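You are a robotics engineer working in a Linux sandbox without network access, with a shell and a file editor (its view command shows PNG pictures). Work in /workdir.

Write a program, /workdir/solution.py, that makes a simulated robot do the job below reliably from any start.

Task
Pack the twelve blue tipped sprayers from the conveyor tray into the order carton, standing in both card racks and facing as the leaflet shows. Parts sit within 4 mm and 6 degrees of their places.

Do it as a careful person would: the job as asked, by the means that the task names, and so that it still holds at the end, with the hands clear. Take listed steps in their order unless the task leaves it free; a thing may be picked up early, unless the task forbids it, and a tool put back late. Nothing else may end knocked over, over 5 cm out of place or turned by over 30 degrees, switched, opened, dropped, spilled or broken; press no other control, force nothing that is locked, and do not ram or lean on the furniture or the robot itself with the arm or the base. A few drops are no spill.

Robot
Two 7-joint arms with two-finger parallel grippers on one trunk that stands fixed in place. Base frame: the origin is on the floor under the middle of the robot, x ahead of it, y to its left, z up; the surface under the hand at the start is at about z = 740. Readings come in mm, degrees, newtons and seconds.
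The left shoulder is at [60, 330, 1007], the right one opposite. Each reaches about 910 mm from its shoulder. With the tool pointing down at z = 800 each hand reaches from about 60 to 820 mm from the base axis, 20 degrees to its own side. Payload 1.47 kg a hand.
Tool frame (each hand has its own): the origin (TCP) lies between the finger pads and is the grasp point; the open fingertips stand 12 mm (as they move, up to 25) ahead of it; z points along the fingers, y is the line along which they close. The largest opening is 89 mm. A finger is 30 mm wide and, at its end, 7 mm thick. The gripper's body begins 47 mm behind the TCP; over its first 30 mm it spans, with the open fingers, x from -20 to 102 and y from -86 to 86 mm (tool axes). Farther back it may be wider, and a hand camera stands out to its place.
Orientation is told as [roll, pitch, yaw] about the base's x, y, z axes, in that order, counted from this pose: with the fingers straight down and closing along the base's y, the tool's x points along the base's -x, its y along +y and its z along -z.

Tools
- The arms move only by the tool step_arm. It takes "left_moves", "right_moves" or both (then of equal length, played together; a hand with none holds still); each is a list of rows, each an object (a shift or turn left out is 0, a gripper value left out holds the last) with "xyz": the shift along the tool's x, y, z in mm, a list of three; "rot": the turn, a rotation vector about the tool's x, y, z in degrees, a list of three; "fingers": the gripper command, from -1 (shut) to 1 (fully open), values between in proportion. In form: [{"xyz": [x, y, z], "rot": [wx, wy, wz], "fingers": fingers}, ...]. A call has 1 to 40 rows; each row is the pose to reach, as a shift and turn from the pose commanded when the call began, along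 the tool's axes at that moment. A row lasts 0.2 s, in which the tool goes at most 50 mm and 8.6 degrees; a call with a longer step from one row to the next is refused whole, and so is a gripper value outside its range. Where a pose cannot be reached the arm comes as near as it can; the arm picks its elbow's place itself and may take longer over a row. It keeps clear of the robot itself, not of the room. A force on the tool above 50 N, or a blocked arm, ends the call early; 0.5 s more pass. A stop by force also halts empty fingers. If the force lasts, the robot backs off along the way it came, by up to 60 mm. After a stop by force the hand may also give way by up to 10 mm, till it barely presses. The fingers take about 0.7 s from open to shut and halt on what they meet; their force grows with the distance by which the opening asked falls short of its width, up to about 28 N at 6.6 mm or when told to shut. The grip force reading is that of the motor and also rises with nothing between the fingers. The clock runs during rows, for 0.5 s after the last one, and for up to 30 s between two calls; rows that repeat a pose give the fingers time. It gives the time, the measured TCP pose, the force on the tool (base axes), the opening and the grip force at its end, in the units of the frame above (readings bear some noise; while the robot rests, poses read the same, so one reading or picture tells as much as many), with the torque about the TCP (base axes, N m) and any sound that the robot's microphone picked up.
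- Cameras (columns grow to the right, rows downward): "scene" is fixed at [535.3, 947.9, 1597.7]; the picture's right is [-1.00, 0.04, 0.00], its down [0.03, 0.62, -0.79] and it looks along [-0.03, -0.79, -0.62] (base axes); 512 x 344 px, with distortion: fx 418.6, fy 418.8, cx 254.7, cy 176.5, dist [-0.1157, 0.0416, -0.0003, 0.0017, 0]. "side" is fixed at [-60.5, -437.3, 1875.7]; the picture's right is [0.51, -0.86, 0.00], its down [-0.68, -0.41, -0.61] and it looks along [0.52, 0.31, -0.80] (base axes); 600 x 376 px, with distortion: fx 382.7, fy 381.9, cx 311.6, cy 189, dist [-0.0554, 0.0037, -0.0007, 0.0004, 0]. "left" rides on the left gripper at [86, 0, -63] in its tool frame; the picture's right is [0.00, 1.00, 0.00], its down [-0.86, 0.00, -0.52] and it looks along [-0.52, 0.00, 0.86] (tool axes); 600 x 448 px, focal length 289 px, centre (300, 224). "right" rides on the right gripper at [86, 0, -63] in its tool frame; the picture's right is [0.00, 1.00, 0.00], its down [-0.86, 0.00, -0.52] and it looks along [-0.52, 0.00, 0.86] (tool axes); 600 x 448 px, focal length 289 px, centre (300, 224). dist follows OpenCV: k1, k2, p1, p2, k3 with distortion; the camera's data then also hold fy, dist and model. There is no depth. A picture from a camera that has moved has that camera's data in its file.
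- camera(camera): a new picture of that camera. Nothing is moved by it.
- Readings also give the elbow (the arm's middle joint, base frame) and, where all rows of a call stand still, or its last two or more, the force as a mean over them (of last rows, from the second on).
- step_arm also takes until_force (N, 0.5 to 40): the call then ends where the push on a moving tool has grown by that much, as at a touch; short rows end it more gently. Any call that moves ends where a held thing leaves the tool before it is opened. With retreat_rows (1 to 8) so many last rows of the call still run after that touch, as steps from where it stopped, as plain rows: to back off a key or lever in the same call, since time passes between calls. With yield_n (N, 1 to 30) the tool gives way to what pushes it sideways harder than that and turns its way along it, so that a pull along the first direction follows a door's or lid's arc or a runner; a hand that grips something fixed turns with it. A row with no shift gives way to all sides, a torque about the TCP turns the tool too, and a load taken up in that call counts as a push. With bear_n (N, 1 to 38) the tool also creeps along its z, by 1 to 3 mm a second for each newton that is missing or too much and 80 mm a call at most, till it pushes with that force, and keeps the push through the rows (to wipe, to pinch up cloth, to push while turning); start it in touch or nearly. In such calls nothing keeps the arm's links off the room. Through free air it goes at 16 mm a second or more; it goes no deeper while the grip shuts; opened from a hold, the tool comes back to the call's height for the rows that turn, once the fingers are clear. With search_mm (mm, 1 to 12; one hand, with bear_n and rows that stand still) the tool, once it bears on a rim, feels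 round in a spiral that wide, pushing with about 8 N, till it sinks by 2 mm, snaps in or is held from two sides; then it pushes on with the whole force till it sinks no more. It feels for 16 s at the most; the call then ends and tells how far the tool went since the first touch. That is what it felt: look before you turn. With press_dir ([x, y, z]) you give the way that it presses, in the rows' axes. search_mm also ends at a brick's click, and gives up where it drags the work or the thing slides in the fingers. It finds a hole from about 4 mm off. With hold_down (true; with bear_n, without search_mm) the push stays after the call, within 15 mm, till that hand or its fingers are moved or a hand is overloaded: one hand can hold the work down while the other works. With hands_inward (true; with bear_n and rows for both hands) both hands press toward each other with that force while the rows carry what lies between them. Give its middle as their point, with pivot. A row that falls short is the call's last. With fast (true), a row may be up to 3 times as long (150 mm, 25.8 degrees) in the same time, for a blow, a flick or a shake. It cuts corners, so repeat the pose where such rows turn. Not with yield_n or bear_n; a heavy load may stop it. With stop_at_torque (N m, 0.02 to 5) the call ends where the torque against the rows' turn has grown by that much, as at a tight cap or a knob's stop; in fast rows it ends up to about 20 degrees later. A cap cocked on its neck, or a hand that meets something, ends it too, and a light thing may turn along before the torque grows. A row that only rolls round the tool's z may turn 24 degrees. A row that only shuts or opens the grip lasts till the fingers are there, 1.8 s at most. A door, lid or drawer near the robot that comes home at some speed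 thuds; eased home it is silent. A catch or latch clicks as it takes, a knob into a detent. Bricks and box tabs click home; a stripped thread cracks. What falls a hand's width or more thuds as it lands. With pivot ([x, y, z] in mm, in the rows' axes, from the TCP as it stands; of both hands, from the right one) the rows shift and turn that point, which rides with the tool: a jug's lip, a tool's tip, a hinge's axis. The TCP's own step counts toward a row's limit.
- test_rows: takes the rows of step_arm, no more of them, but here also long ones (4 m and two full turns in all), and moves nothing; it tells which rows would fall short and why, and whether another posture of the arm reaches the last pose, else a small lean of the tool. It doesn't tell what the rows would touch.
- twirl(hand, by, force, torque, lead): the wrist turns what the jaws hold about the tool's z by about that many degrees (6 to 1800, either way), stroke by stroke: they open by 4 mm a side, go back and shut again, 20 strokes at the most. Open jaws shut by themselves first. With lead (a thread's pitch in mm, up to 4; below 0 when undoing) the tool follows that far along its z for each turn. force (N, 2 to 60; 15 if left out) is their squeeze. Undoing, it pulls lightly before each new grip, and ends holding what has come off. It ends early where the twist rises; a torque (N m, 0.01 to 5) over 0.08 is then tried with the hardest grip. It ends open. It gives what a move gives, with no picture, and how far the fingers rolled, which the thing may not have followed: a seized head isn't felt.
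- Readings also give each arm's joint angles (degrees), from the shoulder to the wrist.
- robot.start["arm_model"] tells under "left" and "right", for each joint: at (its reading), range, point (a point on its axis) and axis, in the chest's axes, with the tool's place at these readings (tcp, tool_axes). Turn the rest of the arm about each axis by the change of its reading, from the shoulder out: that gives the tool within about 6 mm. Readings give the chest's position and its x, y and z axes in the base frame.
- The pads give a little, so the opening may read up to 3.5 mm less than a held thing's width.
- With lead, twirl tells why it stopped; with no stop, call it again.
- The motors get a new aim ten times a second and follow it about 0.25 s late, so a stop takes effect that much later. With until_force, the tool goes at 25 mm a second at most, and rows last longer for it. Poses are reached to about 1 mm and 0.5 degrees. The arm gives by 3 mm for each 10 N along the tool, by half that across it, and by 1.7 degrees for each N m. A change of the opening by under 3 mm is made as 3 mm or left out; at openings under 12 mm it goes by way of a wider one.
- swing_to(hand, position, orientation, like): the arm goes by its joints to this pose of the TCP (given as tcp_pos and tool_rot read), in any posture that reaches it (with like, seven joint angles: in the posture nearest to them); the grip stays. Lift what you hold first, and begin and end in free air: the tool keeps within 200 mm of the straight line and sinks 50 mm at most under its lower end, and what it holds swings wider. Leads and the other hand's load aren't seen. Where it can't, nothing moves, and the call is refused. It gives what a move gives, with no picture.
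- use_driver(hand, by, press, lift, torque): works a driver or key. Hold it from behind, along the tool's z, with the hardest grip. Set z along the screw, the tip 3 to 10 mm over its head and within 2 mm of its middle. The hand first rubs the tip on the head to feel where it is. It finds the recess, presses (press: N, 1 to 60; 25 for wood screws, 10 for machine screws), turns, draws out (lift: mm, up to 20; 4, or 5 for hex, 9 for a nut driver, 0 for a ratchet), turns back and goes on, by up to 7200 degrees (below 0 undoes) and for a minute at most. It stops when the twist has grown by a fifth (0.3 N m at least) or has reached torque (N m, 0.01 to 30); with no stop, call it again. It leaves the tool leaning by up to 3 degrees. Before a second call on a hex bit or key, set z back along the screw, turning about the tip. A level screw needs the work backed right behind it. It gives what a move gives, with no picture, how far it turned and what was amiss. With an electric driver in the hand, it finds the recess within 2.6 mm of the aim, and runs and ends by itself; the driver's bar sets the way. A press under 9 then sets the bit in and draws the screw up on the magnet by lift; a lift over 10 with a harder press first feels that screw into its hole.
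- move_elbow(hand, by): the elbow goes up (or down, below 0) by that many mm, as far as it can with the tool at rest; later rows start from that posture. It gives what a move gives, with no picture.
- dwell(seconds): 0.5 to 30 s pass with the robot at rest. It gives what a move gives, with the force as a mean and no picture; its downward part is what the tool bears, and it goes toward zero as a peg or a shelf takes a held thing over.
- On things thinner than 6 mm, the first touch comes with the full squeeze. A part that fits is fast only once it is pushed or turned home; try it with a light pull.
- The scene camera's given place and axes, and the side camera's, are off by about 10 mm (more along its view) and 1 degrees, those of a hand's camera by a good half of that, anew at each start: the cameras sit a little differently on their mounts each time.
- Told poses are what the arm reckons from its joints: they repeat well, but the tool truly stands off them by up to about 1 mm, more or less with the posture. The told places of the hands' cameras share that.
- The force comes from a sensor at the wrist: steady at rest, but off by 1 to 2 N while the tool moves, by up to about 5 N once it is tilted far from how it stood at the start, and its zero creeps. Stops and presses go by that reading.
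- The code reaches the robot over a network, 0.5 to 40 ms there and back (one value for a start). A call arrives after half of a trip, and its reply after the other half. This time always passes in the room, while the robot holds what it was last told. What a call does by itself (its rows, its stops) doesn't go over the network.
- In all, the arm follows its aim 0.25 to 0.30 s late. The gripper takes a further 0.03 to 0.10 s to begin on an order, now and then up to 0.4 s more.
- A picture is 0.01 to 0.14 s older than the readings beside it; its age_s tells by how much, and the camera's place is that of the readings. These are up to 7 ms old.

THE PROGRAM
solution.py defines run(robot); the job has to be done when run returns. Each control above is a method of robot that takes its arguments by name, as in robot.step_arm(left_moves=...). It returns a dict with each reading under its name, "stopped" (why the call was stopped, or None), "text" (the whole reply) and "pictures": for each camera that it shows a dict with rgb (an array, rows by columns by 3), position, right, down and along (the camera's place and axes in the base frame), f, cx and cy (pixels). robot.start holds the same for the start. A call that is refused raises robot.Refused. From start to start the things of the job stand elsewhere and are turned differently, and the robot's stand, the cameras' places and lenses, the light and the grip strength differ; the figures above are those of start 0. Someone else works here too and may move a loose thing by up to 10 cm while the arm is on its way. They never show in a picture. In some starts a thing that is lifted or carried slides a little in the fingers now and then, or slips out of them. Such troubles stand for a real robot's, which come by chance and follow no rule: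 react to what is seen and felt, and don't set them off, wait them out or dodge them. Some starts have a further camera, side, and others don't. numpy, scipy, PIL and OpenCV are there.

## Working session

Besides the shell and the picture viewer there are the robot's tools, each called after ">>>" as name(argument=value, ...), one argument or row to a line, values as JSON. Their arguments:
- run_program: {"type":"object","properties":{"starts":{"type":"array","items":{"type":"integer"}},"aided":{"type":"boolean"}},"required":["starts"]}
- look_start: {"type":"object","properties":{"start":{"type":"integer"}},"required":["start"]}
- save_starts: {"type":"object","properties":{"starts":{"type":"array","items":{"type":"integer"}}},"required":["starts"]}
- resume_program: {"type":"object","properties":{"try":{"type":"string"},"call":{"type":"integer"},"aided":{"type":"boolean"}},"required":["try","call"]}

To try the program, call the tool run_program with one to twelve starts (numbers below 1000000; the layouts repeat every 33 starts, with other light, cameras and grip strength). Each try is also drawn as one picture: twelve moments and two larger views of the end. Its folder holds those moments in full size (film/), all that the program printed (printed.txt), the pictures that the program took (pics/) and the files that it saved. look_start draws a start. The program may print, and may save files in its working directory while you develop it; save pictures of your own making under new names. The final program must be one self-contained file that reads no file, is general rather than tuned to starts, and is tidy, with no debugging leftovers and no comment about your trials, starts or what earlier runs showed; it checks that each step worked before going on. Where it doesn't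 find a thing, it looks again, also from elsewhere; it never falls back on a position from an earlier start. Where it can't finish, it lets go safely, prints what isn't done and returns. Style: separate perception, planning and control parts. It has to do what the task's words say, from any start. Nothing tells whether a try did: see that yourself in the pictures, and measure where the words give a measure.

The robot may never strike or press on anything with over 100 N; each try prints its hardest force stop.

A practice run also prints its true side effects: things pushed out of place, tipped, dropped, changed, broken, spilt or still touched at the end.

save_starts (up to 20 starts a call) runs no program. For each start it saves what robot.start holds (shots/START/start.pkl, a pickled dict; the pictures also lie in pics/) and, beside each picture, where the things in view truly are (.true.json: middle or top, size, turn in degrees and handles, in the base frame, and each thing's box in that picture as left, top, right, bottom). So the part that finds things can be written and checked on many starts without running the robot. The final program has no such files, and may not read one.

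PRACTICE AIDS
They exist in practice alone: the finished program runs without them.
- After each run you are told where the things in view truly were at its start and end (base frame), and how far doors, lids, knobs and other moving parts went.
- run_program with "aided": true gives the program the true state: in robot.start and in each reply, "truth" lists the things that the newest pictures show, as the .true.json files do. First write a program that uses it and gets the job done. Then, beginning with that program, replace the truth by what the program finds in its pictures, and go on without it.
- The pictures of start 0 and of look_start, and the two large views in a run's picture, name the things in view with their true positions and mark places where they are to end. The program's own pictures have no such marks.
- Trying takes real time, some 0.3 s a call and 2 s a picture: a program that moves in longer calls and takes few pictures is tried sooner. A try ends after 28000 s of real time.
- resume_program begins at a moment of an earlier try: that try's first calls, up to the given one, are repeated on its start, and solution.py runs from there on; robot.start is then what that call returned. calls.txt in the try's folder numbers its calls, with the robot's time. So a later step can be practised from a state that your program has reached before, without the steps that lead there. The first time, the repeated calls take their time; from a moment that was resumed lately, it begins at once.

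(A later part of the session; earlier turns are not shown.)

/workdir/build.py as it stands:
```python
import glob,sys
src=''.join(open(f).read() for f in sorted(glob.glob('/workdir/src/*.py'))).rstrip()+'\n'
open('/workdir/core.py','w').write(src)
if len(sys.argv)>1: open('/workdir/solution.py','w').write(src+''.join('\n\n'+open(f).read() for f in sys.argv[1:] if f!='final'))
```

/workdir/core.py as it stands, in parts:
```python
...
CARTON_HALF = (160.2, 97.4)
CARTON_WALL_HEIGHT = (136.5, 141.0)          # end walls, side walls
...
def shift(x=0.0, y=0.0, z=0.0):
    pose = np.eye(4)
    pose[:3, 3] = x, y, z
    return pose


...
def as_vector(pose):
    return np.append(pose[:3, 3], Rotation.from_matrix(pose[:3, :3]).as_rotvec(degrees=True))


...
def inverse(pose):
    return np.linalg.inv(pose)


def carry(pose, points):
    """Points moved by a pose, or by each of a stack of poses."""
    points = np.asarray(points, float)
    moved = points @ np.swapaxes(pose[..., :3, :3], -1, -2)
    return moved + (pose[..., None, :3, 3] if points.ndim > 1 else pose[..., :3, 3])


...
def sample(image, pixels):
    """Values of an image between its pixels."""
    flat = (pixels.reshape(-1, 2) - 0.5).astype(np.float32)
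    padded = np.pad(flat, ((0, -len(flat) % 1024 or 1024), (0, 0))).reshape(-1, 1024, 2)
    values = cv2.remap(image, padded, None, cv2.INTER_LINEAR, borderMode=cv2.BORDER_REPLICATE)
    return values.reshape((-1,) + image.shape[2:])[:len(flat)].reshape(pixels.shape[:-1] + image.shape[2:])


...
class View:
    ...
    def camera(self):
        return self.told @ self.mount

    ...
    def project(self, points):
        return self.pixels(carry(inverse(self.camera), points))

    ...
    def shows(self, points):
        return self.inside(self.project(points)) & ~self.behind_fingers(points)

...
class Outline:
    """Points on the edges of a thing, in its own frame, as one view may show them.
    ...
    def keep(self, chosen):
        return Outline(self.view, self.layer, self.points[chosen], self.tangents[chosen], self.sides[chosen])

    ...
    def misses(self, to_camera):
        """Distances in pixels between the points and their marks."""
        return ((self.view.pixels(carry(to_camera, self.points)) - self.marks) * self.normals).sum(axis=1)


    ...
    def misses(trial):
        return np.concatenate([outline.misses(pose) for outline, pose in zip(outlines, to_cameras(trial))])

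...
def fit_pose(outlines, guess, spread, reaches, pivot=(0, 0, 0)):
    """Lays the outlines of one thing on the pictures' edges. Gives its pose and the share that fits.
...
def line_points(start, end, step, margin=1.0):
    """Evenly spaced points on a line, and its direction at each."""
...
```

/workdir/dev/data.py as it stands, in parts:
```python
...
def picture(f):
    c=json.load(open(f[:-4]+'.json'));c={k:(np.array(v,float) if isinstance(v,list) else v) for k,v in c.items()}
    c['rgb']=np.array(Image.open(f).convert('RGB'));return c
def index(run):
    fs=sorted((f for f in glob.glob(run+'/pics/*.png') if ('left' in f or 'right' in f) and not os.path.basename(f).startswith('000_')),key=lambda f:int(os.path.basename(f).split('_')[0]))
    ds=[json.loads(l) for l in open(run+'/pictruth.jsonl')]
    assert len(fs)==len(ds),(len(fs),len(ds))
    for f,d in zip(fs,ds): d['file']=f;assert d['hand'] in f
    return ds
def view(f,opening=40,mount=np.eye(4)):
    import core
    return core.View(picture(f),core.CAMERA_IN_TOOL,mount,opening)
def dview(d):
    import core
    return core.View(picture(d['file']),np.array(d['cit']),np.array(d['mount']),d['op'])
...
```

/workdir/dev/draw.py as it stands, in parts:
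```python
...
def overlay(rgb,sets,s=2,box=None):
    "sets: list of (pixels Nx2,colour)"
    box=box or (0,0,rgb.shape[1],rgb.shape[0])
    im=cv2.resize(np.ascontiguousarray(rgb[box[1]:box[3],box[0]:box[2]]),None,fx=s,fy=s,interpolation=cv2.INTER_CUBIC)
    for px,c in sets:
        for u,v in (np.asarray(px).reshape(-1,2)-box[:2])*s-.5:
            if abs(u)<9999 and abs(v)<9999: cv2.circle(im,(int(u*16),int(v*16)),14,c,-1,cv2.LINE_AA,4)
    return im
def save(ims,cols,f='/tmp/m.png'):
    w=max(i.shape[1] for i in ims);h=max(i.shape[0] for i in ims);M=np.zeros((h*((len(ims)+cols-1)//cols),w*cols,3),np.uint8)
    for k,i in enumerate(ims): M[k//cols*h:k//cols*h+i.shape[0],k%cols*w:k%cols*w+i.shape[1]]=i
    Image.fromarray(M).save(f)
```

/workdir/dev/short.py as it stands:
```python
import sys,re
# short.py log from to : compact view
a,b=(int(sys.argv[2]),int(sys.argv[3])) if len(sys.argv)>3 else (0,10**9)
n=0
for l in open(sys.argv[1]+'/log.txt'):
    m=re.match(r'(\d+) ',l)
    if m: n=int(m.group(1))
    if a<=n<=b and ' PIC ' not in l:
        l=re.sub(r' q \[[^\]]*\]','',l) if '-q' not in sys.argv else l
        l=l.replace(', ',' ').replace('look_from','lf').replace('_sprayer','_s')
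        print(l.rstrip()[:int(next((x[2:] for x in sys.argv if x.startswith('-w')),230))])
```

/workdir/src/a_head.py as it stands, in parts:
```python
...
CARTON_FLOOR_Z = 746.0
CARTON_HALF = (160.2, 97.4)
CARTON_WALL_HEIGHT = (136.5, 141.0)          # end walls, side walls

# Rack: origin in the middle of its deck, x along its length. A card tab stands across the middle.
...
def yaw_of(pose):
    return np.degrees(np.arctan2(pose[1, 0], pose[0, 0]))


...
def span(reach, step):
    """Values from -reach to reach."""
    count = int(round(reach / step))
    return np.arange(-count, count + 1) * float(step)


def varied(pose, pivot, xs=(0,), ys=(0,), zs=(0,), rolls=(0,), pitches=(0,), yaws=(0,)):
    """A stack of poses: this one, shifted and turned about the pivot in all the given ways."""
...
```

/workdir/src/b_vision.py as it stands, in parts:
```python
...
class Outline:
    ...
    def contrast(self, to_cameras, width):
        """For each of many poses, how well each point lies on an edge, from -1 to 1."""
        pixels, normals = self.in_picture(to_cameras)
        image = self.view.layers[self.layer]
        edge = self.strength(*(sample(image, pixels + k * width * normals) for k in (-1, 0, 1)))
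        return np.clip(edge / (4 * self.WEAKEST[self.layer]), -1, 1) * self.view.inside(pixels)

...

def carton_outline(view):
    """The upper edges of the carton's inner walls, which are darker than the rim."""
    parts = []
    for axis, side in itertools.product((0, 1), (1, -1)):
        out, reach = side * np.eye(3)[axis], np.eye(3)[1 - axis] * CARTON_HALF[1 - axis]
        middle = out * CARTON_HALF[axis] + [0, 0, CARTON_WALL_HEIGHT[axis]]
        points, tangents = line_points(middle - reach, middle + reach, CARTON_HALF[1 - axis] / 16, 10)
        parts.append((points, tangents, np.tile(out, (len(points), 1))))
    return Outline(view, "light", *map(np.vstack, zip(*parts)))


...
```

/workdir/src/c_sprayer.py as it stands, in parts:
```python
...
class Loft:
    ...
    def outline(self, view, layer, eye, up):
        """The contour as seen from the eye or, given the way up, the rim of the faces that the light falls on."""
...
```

View /tmp/m.png

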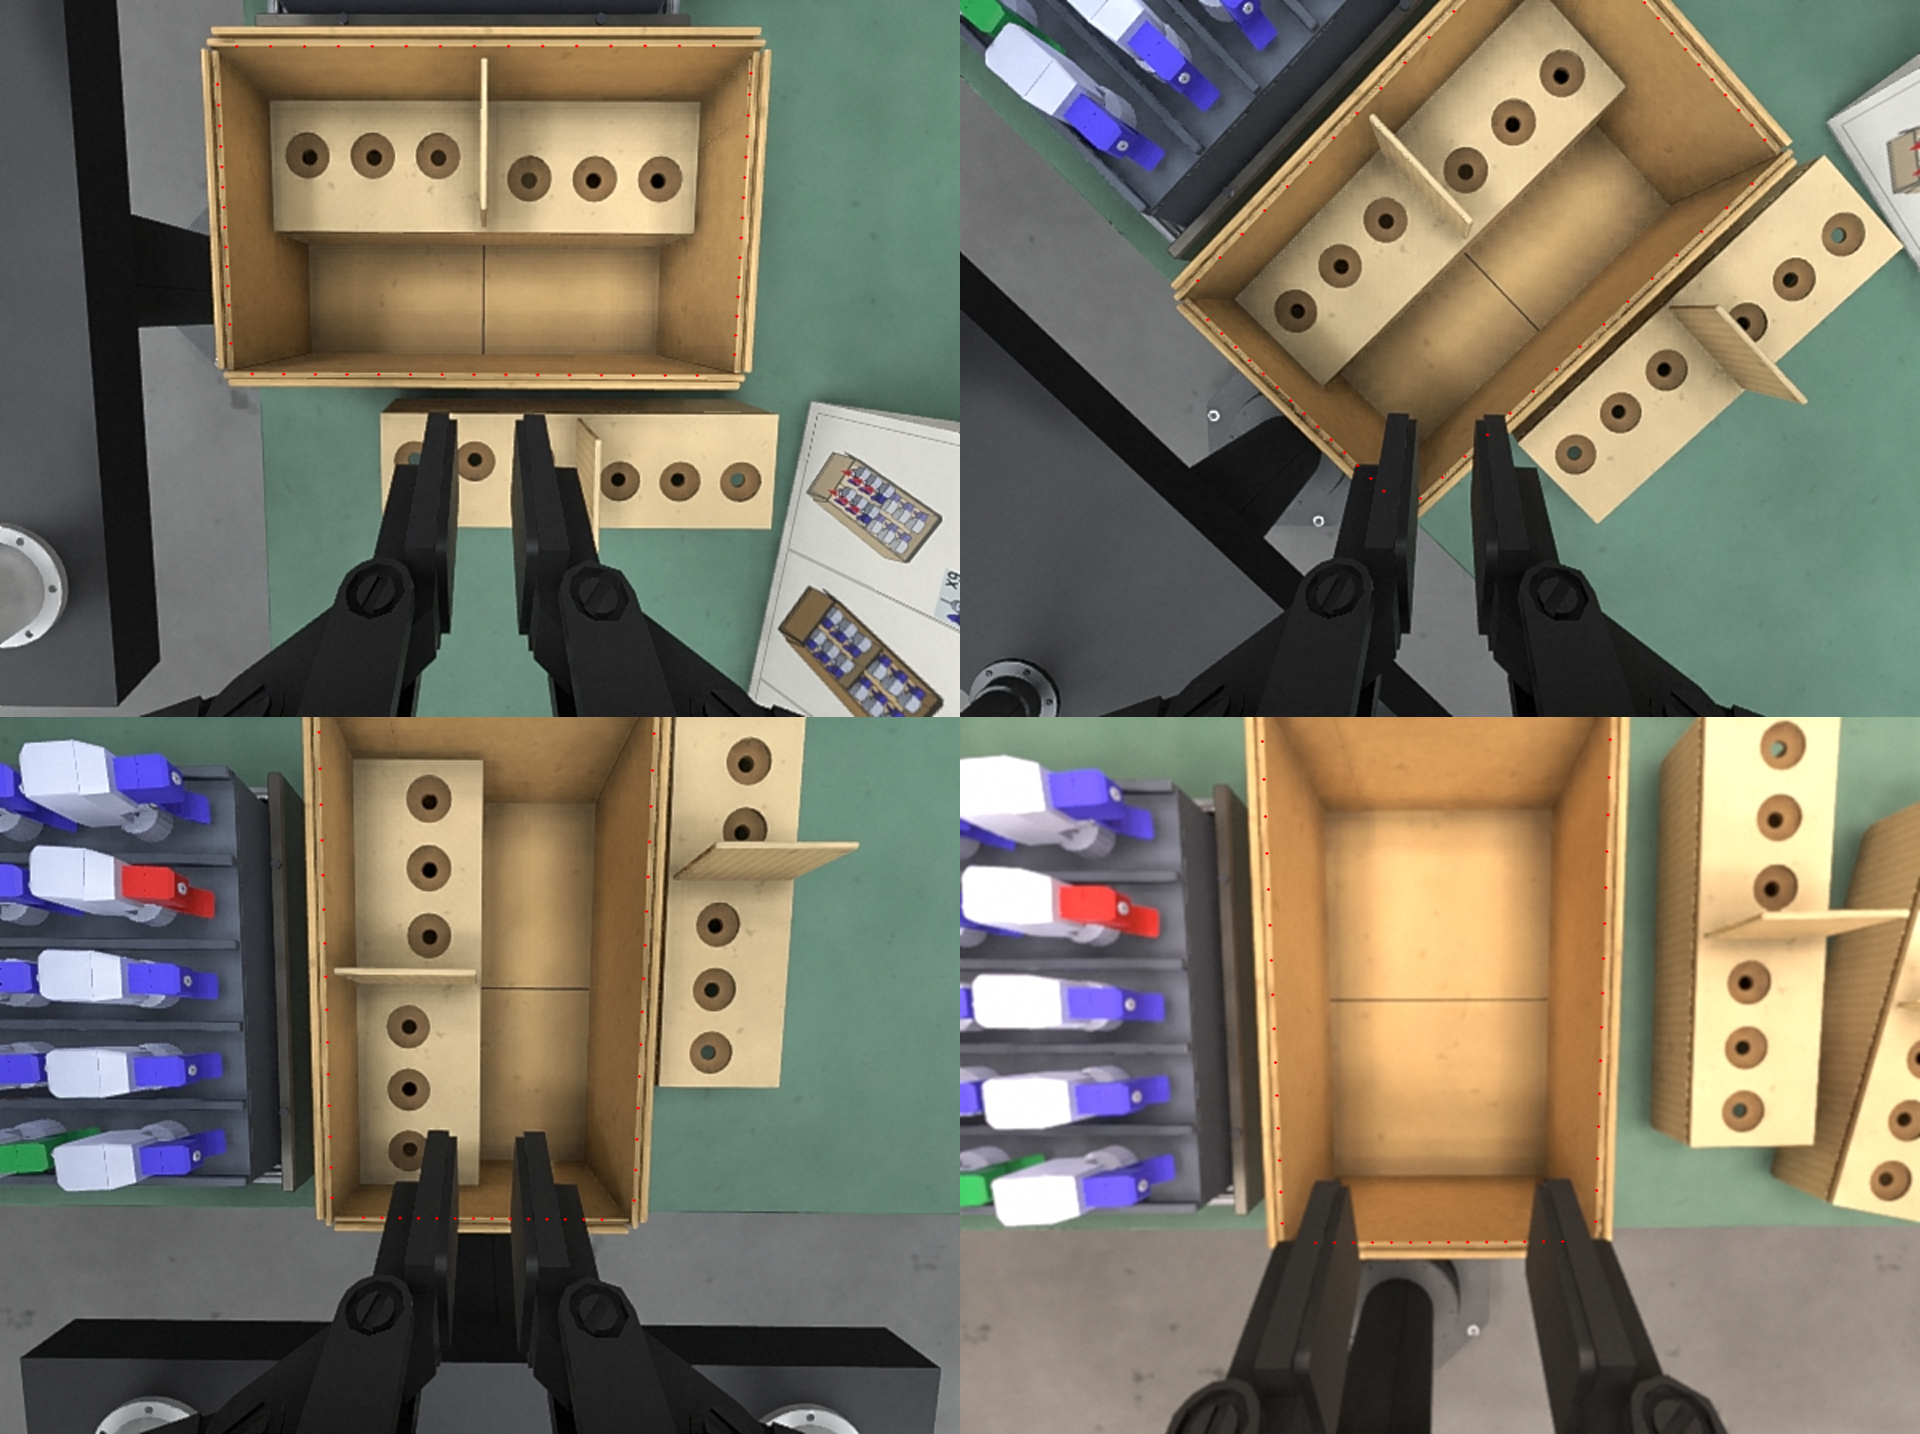

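```bash
cd /workdir && cat > dev/cartons.py <<'E'
import sys; sys.path[:0]=['.','dev']
from core import *; from data import *; import draw, glob
def carton_truth(ts):
    xs,ys=[],[]
    for t in ts or []:
        if 'flap' in t['name']:
            p=t['pivot'];n=t['name']
            if 'right' in n: xs.append(p[0]);ys.append(p[1]+103)
            if 'left' in n: xs.append(p[0]);ys.append(p[1]-103)
            if 'near' in n: xs.append(p[0]+166);ys.append(p[1])
            if 'far' in n: xs.append(p[0]-166);ys.append(p[1])
    return (np.mean(xs),np.mean(ys)) if xs else None
def carton_views(pattern):
    for run in sorted(glob.glob(pattern)):
        try: ds=index(run)
        except Exception as e: print(run,e); continue
        last=None
        for d in ds:
            c=carton_truth(d['truth']); last=c or last
            if last and d['hand']=='right' and any(k in d['tag'] for k in ('views_into_carton','find_carton','survey_carton','look_into_carton')): yield run,d,last
E
python - <<'E'
import sys; sys.path[:0]=['/workdir','/workdir/dev']
import os; os.chdir('/workdir')
from cartons import *
import collections
print(collections.Counter(tuple(d['tag']) for r in glob.glob('runs/015*') for d in index(r)).most_common(30))
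L=list(carton_views('runs/01[57]_*')); print(len(L))
print([t for t in L[5][1]['truth'] if 'flap' in t['name'] or 'carton' in t['name']])
E
```

```text
[(('look', 'look_from', 'thread_tube', 'put'), 58), (('look', 'look_from', 'calibrate'), 54), (('look', 'look_from', 'look_at_sprayer', 'pack_sprayer'), 54), (('look', 'grip_sprayer', 'pack_sprayer'), 54), (('look', 'look_from', 'bring_over', 'put'), 54), (('look', 'set_down', 'put', 'pack_sprayer'), 54), (('look', 'look_from', 'look_at_sprayer', 'settle'), 36), (('look', 'take_rack', 'pack_racks'), 30), (('look', 'held_rack', 'lower_rack', 'pack_racks'), 16), (('look', 'look_from', 'find_loose_racks', 'take_rack'), 13), (('look', 'look_from', 'find_carton'), 12), (('look', 'look_from', 'racks_in_carton', 'pack_racks'), 7), (('look', 'look_from', 'find_loose_racks'), 6), (('look', 'look_from', 'find_in_tray'), 3)]
125
[{'name': 'order carton right flap', 'centre': [535.0, -160.0, 842.0], 'handles': [[535.0, -165.0, 806.0]], 'moves': 'turns', 'axis': [1.0, 0.0, 0.0], 'pivot': [535.0, -153.0, 890.0], 'now': 172.0, 'shut_open': [-90.0, 172.0]}]
```

```bash
cd /workdir && cat > dev/t_rim.py <<'E'
import sys; sys.path[:0]=['.','dev']
from cartons import *
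L=list(carton_views('runs/017_*'))
sel=[l for l in L if 'views_into_carton' in l[1]['tag'] or 'find_carton' in l[1]['tag']]
rows=[]
import random; random.seed(1)
for run,d,c in random.sample(sel,22):
    v=dview(d); cam=v.camera[:3,3]-[c[0],c[1],0]
    strips=[]
    for axis,side in ((0,1),(0,-1),(1,1),(1,-1)):
        offs=np.arange(-8,22,0.1); al=np.linspace(-1,1,41)*(CARTON_HALF[1-axis]-25)
        P=np.zeros((len(offs),len(al),3)); P[...,axis]=side*(CARTON_HALF[axis]+offs[:,None]); P[...,1-axis]=al[None]; P[...,2]=746+CARTON_WALL_HEIGHT[axis]; P[...,:2]+=c
        px=v.project(P.reshape(-1,3)); ok=v.shows(P.reshape(-1,3)).reshape(P.shape[:2]).all(axis=0)
        im=sample(v.layers['colour'],px.reshape(len(offs),len(al),2))
        prof=im[:,ok].mean(axis=1) if ok.sum()>3 else np.zeros((len(offs),3))
        s=np.tile((prof*255).astype(np.uint8)[None],(30,1,1)); s[:4,80::20]=(255,0,0); s[:10,80]=(0,0,255)
        strips+= [s,np.zeros((30,10,3),np.uint8)]
    lab=np.zeros((30,260,3),np.uint8); cv2.putText(lab,'%s %d %s'%(run[-7:],d['n'],np.round(cam).astype(int).tolist()),(2,20),0,.45,(255,255,255),1)
    rows.append(np.hstack(strips+[lab]))
draw.save([np.vstack(rows)],1)
E
python dev/t_rim.py
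```

```text
(no output)
```

View /tmp/m.png

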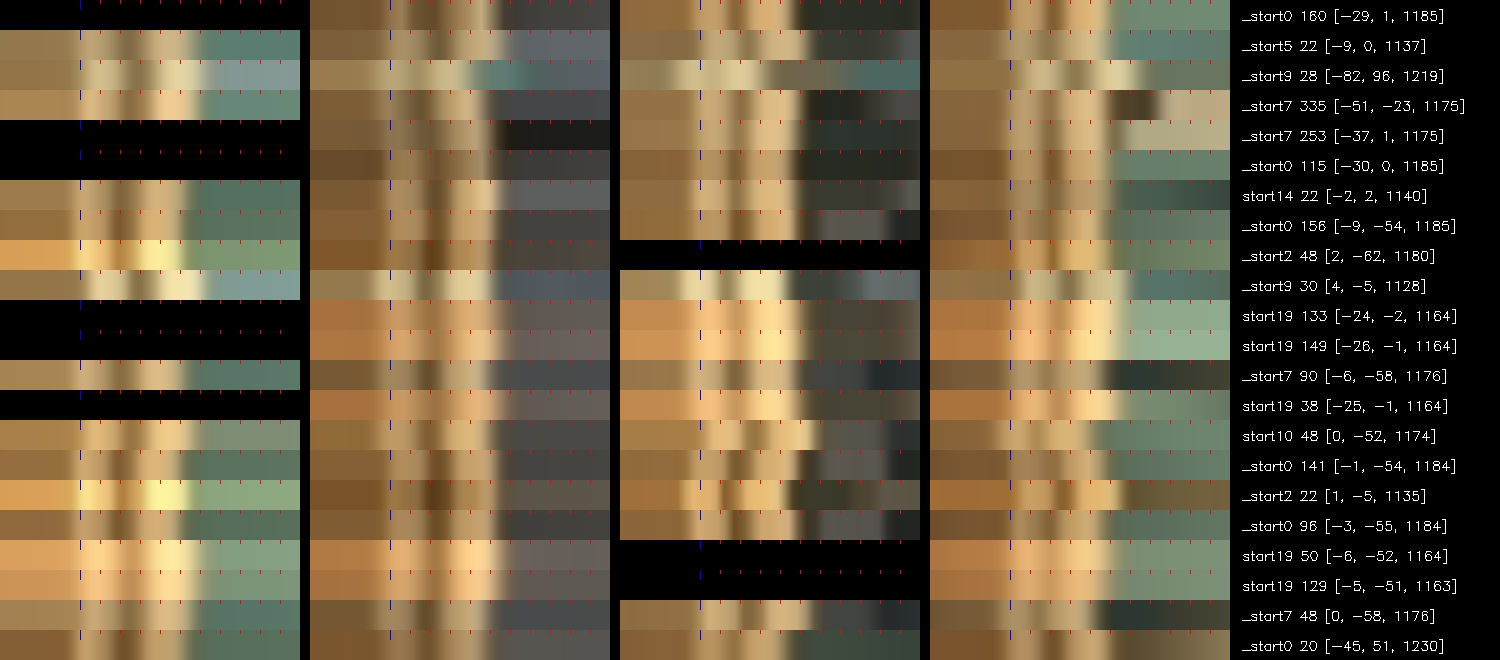

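```bash
cd /workdir && cat > dev/t_rim2.py <<'E'
import sys; sys.path[:0]=['.','dev']
from cartons import *
from scipy.optimize import least_squares
L=[l for l in carton_views('runs/017_*')]
import random; random.seed(0); L=random.sample(L,60)
LAY=('light','seam','colour')
par=np.array([[[160.2,136.5],[97.4,141]],[[164.5,136.5],[101.7,141]],[[170.5,136.5],[107.7,141]]])
def outl(v,par):
    out=[]
    for layer,p in zip(LAY,par):
        parts=[]
        for axis,side in itertools.product((0,1),(1,-1)):
            o,reach=side*np.eye(3)[axis],np.eye(3)[1-axis]*CARTON_HALF[1-axis]
            m=o*p[axis][0]+[0,0,p[axis][1]]
            pts,t=line_points(m-reach,m+reach,CARTON_HALF[1-axis]/12,10)
            parts.append((pts,t,np.tile(o,(len(pts),1))))
        out.append(Outline(v,layer,*map(np.vstack,zip(*parts))))
    return out
V=[(dview(d),c) for r,d,c in L]
poses=[shift(c[0],c[1],746) for v,c in V]
for it in range(3):
    data=[]
    for k,(v,c) in enumerate(V):
        os_=outl(v,par); masks=[v.shows(carry(poses[k],o.points)) for o in os_]; os_=[o.keep(m) for o,m in zip(os_,masks)]
        poses[k],sh=fit_pose(os_,poses[k],(3,3,0,0,0,1),(2,1.5,1.5))
        data.append((v,os_,masks,sh))
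    def res(x):
        r=[]
        for k,(v,os_,masks,sh) in enumerate(data):
            for o,n,m in zip(os_,outl(v,x.reshape(3,2,2)),masks):
                o.points=n.points[m]; r.append(o.misses(inverse(v.camera)@poses[k])[o.found])
        return np.concatenate(r)
    s=least_squares(res,par.ravel(),loss='cauchy',f_scale=.4,max_nfev=6); par=s.x.reshape(3,2,2)
    print(np.round(par,1).tolist(),np.median(np.abs(s.fun)),np.round(np.percentile([d[3] for d in data],[0,10,50,100]),2))
e=np.array([p[:2,3]-c for p,(v,c) in zip(poses,V)]);print(e.mean(0),e.std(0),np.abs(e).max(0))
for j in range(3): print(LAY[j],np.mean([o[1][j].found.mean() for o in data]))
E
time python dev/t_rim2.py
```

```text
[[[161.4, 133.5], [97.3, 139.9]], [[164.8, 136.0], [101.0, 142.0]], [[169.7, 138.1], [106.0, 143.9]]] 0.2298879761486015 [0.58 0.7  0.81 0.92]
[[[160.6, 134.8], [97.2, 140.0]], [[164.9, 135.8], [101.0, 142.1]], [[169.6, 138.4], [105.8, 144.1]]] 0.16730483301088353 [0.59 0.93 0.99 1.  ]
[[[160.3, 135.2], [97.2, 140.0]], [[164.7, 136.1], [100.9, 142.1]], [[169.4, 138.7], [105.8, 144.2]]] 0.15867576225578806 [0.57 0.92 0.99 1.  ]
[ 0.42507227 -0.28036458] [0.5248266  0.65281299] [2.0485251 2.167212 ]
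light 0.9889010321945132
seam 0.9891168006321825
colour 0.9898179317699378
real	0m10.651s
user	0m11.195s
sys	0m0.504s
```

```bash
cd /workdir && python - <<'E'
import re
p='src/a_head.py'; s=open(p).read()
s=s.replace('''CARTON_HALF = (160.2, 97.4)
CARTON_WALL_HEIGHT = (136.5, 141.0)          # end walls, side walls
''','''CARTON_HALF = (160.3, 97.2)
# Lines along its rim, from the wall's inner edge to the flap's fold: kind of edge, then the distance
# from the middle and the height at the end walls and at the side walls.
CARTON_RIM = (("light", (160.3, 135.2), (97.2, 140.0)), ("seam", (164.7, 136.1), (100.9, 142.1)),
              ("colour", (169.4, 138.7), (105.8, 144.2)))
''')
open(p,'w').write(s)
p='src/b_vision.py'; s=open(p).read()
i=s.index('def carton_outline(view):')
s=s[:i]+'''def carton_outlines(view, step):
    """The lines along the carton's rim."""
    outlines = []
    for layer, *walls in CARTON_RIM:
        parts = []
        for axis, side in itertools.product((0, 1), (1, -1)):
            out, reach = side * np.eye(3)[axis], np.eye(3)[1 - axis] * CARTON_HALF[1 - axis]
            middle = out * walls[axis][0] + [0, 0, walls[axis][1]]
            points, tangents = line_points(middle - reach, middle + reach, step * CARTON_HALF[1 - axis], 10)
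            parts.append((points, tangents, np.tile(out, (len(points), 1))))
        outlines.append(Outline(view, layer, *map(np.vstack, zip(*parts))))
    return outlines


def spot_carton(view, near, reach, step):
    """The place within this reach of a pose where the carton's rim fits best."""
    poses = varied(shift(*near[:2, 3], CARTON_FLOOR_Z), (0, 0, 0), xs=span(reach, step), ys=span(reach, step))
    to_cameras = inverse(view.camera) @ poses
    return poses[sum(outline.contrast(to_cameras, 1.5).sum(axis=1) for outline in carton_outlines(view, 0.3)).argmax()]


def fit_carton(view, near):
    """The carton's pose from a view from right above it, or None."""
    guess = spot_carton(view, near, 20, 1)
    outlines = [outline.keep(view.shows(carry(guess, outline.points))) for outline in carton_outlines(view, 0.08)]
    pose, share = fit_pose(outlines, guess, (3, 3, 0, 0, 0, 1), (2, 1.5, 1.5))
    return pose if share > 0.75 else None


'''
open(p,'w').write(s)
E
python build.py && cat > dev/t_carton2.py <<'E'
import sys,time; sys.path[:0]=['.','dev']
from cartons import *
L=[l for l in carton_views('runs/01[457]_*')]
E=[];rng=np.random.default_rng(0)
for run,d,c in L:
    v=dview(d); t=time.time()
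    first='find_carton' in d['tag'] and abs(v.camera[2,3]-1220)<35
    if first:
        r=spot_carton(v,shift(590,-100),200,2.5); print(run,d['n'],'spot',r[:2,3]-c,'%.1fs'%(time.time()-t)); continue
    p=fit_carton(v,shift(*np.array(c)+rng.uniform(-8,8,2)))
    if p is None or np.abs(p[:2,3]-c).max()>1.5: print(run,d['n'],None if p is None else p[:2,3]-c,np.round(v.camera[:3,3]-[*c,0]))
    if p is not None: E.append([*p[:2,3]-c,yaw_of(p)])
E=np.array(E);print(len(E),E.mean(0),E.std(0),np.abs(E).max(0))
E
python dev/t_carton2.py
```

```text
runs/014_start3 20 spot [0. 0.] 0.6s
runs/015_start0 18 spot [0. 0.] 0.6s
runs/015_start14 18 spot [0. 0.] 0.5s
runs/015_start17 18 spot [2.5 0. ] 0.6s
runs/015_start3 18 spot [0. 0.] 0.6s
runs/015_start9 18 spot [2.5 0. ] 0.5s
runs/015_start9 20 [ 1.75775705 -1.07148038] [   6.   -4. 1128.]
runs/017_start0 20 spot [0. 0.] 0.5s
runs/017_start10 20 spot [0.  2.5] 0.6s
runs/017_start10 22 None [-1.00e+00  6.00e+00  1.13e+03]
runs/017_start14 20 spot [0. 0.] 0.5s
runs/017_start17 20 spot [7.5 0. ] 0.5s
runs/017_start17 54 [ 1.99499308 -1.07134574] [ -50.  -20. 1187.]
runs/017_start18 20 spot [0. 0.] 0.6s
runs/017_start19 20 spot [0. 0.] 0.5s
runs/017_start19 22 None [   0.    3. 1119.]
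runs/017_start2 20 spot [ 0.  -2.5] 0.5s
runs/017_start3 20 spot [0. 0.] 0.5s
runs/017_start5 20 spot [0. 0.] 0.5s
runs/017_start9 20 spot [ 2.5 -2.5] 0.5s
runs/017_start9 22 [ 0.91305753 -1.54747671] [   3.   -4. 1127.]
runs/017_start9 24 spot [2.5 0. ] 0.5s
runs/017_start9 26 [ 0.75632954 -1.56451708] [   6.   -4. 1128.]
runs/017_start9 28 spot [ 2.5 -2.5] 0.5s
runs/017_start9 56 [ 1.26686698 -1.71189109] [   5.  -60. 1173.]
runs/017_start9 69 [ 1.16399162 -1.72883046] [   4.  -59. 1173.]
runs/017_start9 95 [ 1.0129184  -1.56948932] [   5.  -59. 1173.]
107 [ 0.40935613 -0.19837429 -0.08591687] [0.55333228 0.663113   0.10572849] [1.99499308 1.72883046 0.29867735]
```

```bash
cd /workdir && cat > dev/t_carton.py <<'E'
import sys; sys.path[:0]=['.','dev']
from core import *; from data import *; import draw
ims=[]
for a in sys.argv[1:]:
    run,n,x,y=a.split(',')
    d=at('runs/'+run,int(n)); v=dview(d)
    g=spot_carton(v,shift(float(x),float(y)),20,1)
    os_=[o.keep(v.shows(carry(g,o.points))) for o in carton_outlines(v,.08)]
    p,sh=fit_pose(os_,g,(3,3,0,0,0,1),(2,1.5,1.5)); print(g[:2,3],p[:2,3],sh,[o.found.mean() for o in os_],[np.median(np.abs(o.misses(inverse(v.camera)@p))) for o in os_], as_vector(v.mount))
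    ims.append(draw.overlay(picture(d['file'])['rgb'],[(v.project(carry(p,o.points))[::2],(255,0,0)) for o in os_],3,(0,0,600,300)))
draw.save(ims,1)
E
python dev/t_carton.py 017_start10,22,685,-50 017_start19,22,685,-100; python dev/short.py runs/017_start10 18 24 | grep '>'; python dev/short.py runs/017_start9 18 32 | grep '>'
```

```text
[686. -49.] [685.83831731 -48.59297912] 0.6991869918699187 [np.float64(0.975609756097561), np.float64(1.0), np.float64(1.0)] [np.float64(0.22920627346144376), np.float64(0.33179837335298246), np.float64(0.3679946711988762)] [-1.62411345 -2.44023183  0.43246855 -0.2155395  -0.58971974 -0.43881293]
[ 685. -100.] [ 685.8007938  -100.22368847] 0.5617529880478087 [np.float64(0.9166666666666666), np.float64(0.7380952380952381), np.float64(0.7469879518072289)] [np.float64(0.38015324243920173), np.float64(0.6063269157455651), np.float64(0.5090565865099905)] [ 5.24898936e-03 -5.16603370e+00  1.07672949e+01  2.83389148e-01
 -5.81772830e-02  4.49907001e-01]
    > find_mount 1.1s [-1.6 -2.4 0.4 | -0.2 -0.6 -0.4][-0.22 -0.59 -0.44]
    > spot_carton 0.3s [685.0 -47.5 746.0 | 0.0 0.0 0.0] 0.67
    > fit_carton 0.0s [686.3 -49.0 746.0 | 0.0 -0.0 -0.1][('right flap' [685.0 -153.0 890.0]) ('left flap' [685.0 53.0 890.0])]
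    > find_racks 0.1s [691.9 -424.1 814.0 | -0.0 -0.0 3.8] err [ 0.9 -0.1 -0. ] yaw -0.2 tilt 0.0/0; [683.9 -260.5 814.0 | -0.0 -0.0 -2.9] err [ 0.9  0.5 -0. ] yaw 0.1 tilt 0.0/0
    > find_mount 1.1s [3.3 1.7 2.3 | 0.1 0.2 -0.2][0.15 0.22 -0.2]
    > spot_carton 0.3s [685.0 -102.5 746.0 | 0.0 0.0 0.0] 0.78
    > fit_carton 0.0s None[('right flap' [685.0 -203.0 890.0]) ('left flap' [685.0 3.0 890.0])]
    > spot_carton 0.3s [687.5 -102.5 746.0 | 0.0 0.0 0.0] 0.60
    > fit_carton 0.0s None[('right flap' [685.0 -203.0 890.0]) ('left flap' [685.0 3.0 890.0])]
    > spot_carton 0.3s [685.0 -102.5 746.0 | 0.0 0.0 0.0] 0.71
    > fit_carton 0.0s [686.0 -101.9 746.0 | -0.0 -0.0 -0.2][('right flap' [685.0 -203.0 890.0]) ('left flap' [685.0 3.0 890.0])]
    > find_racks 0.1s [684.7 -343.6 814.0 | -0.0 0.0 -8.1] err [ 0.7 -2.6 -0. ] yaw -0.1 tilt 0.0/0; [723.4 -522.3 814.0 | 0.0 0.0 0.5] err [ 0.4 -2.3 -0. ] yaw -0.5 tilt 0.0/0
```

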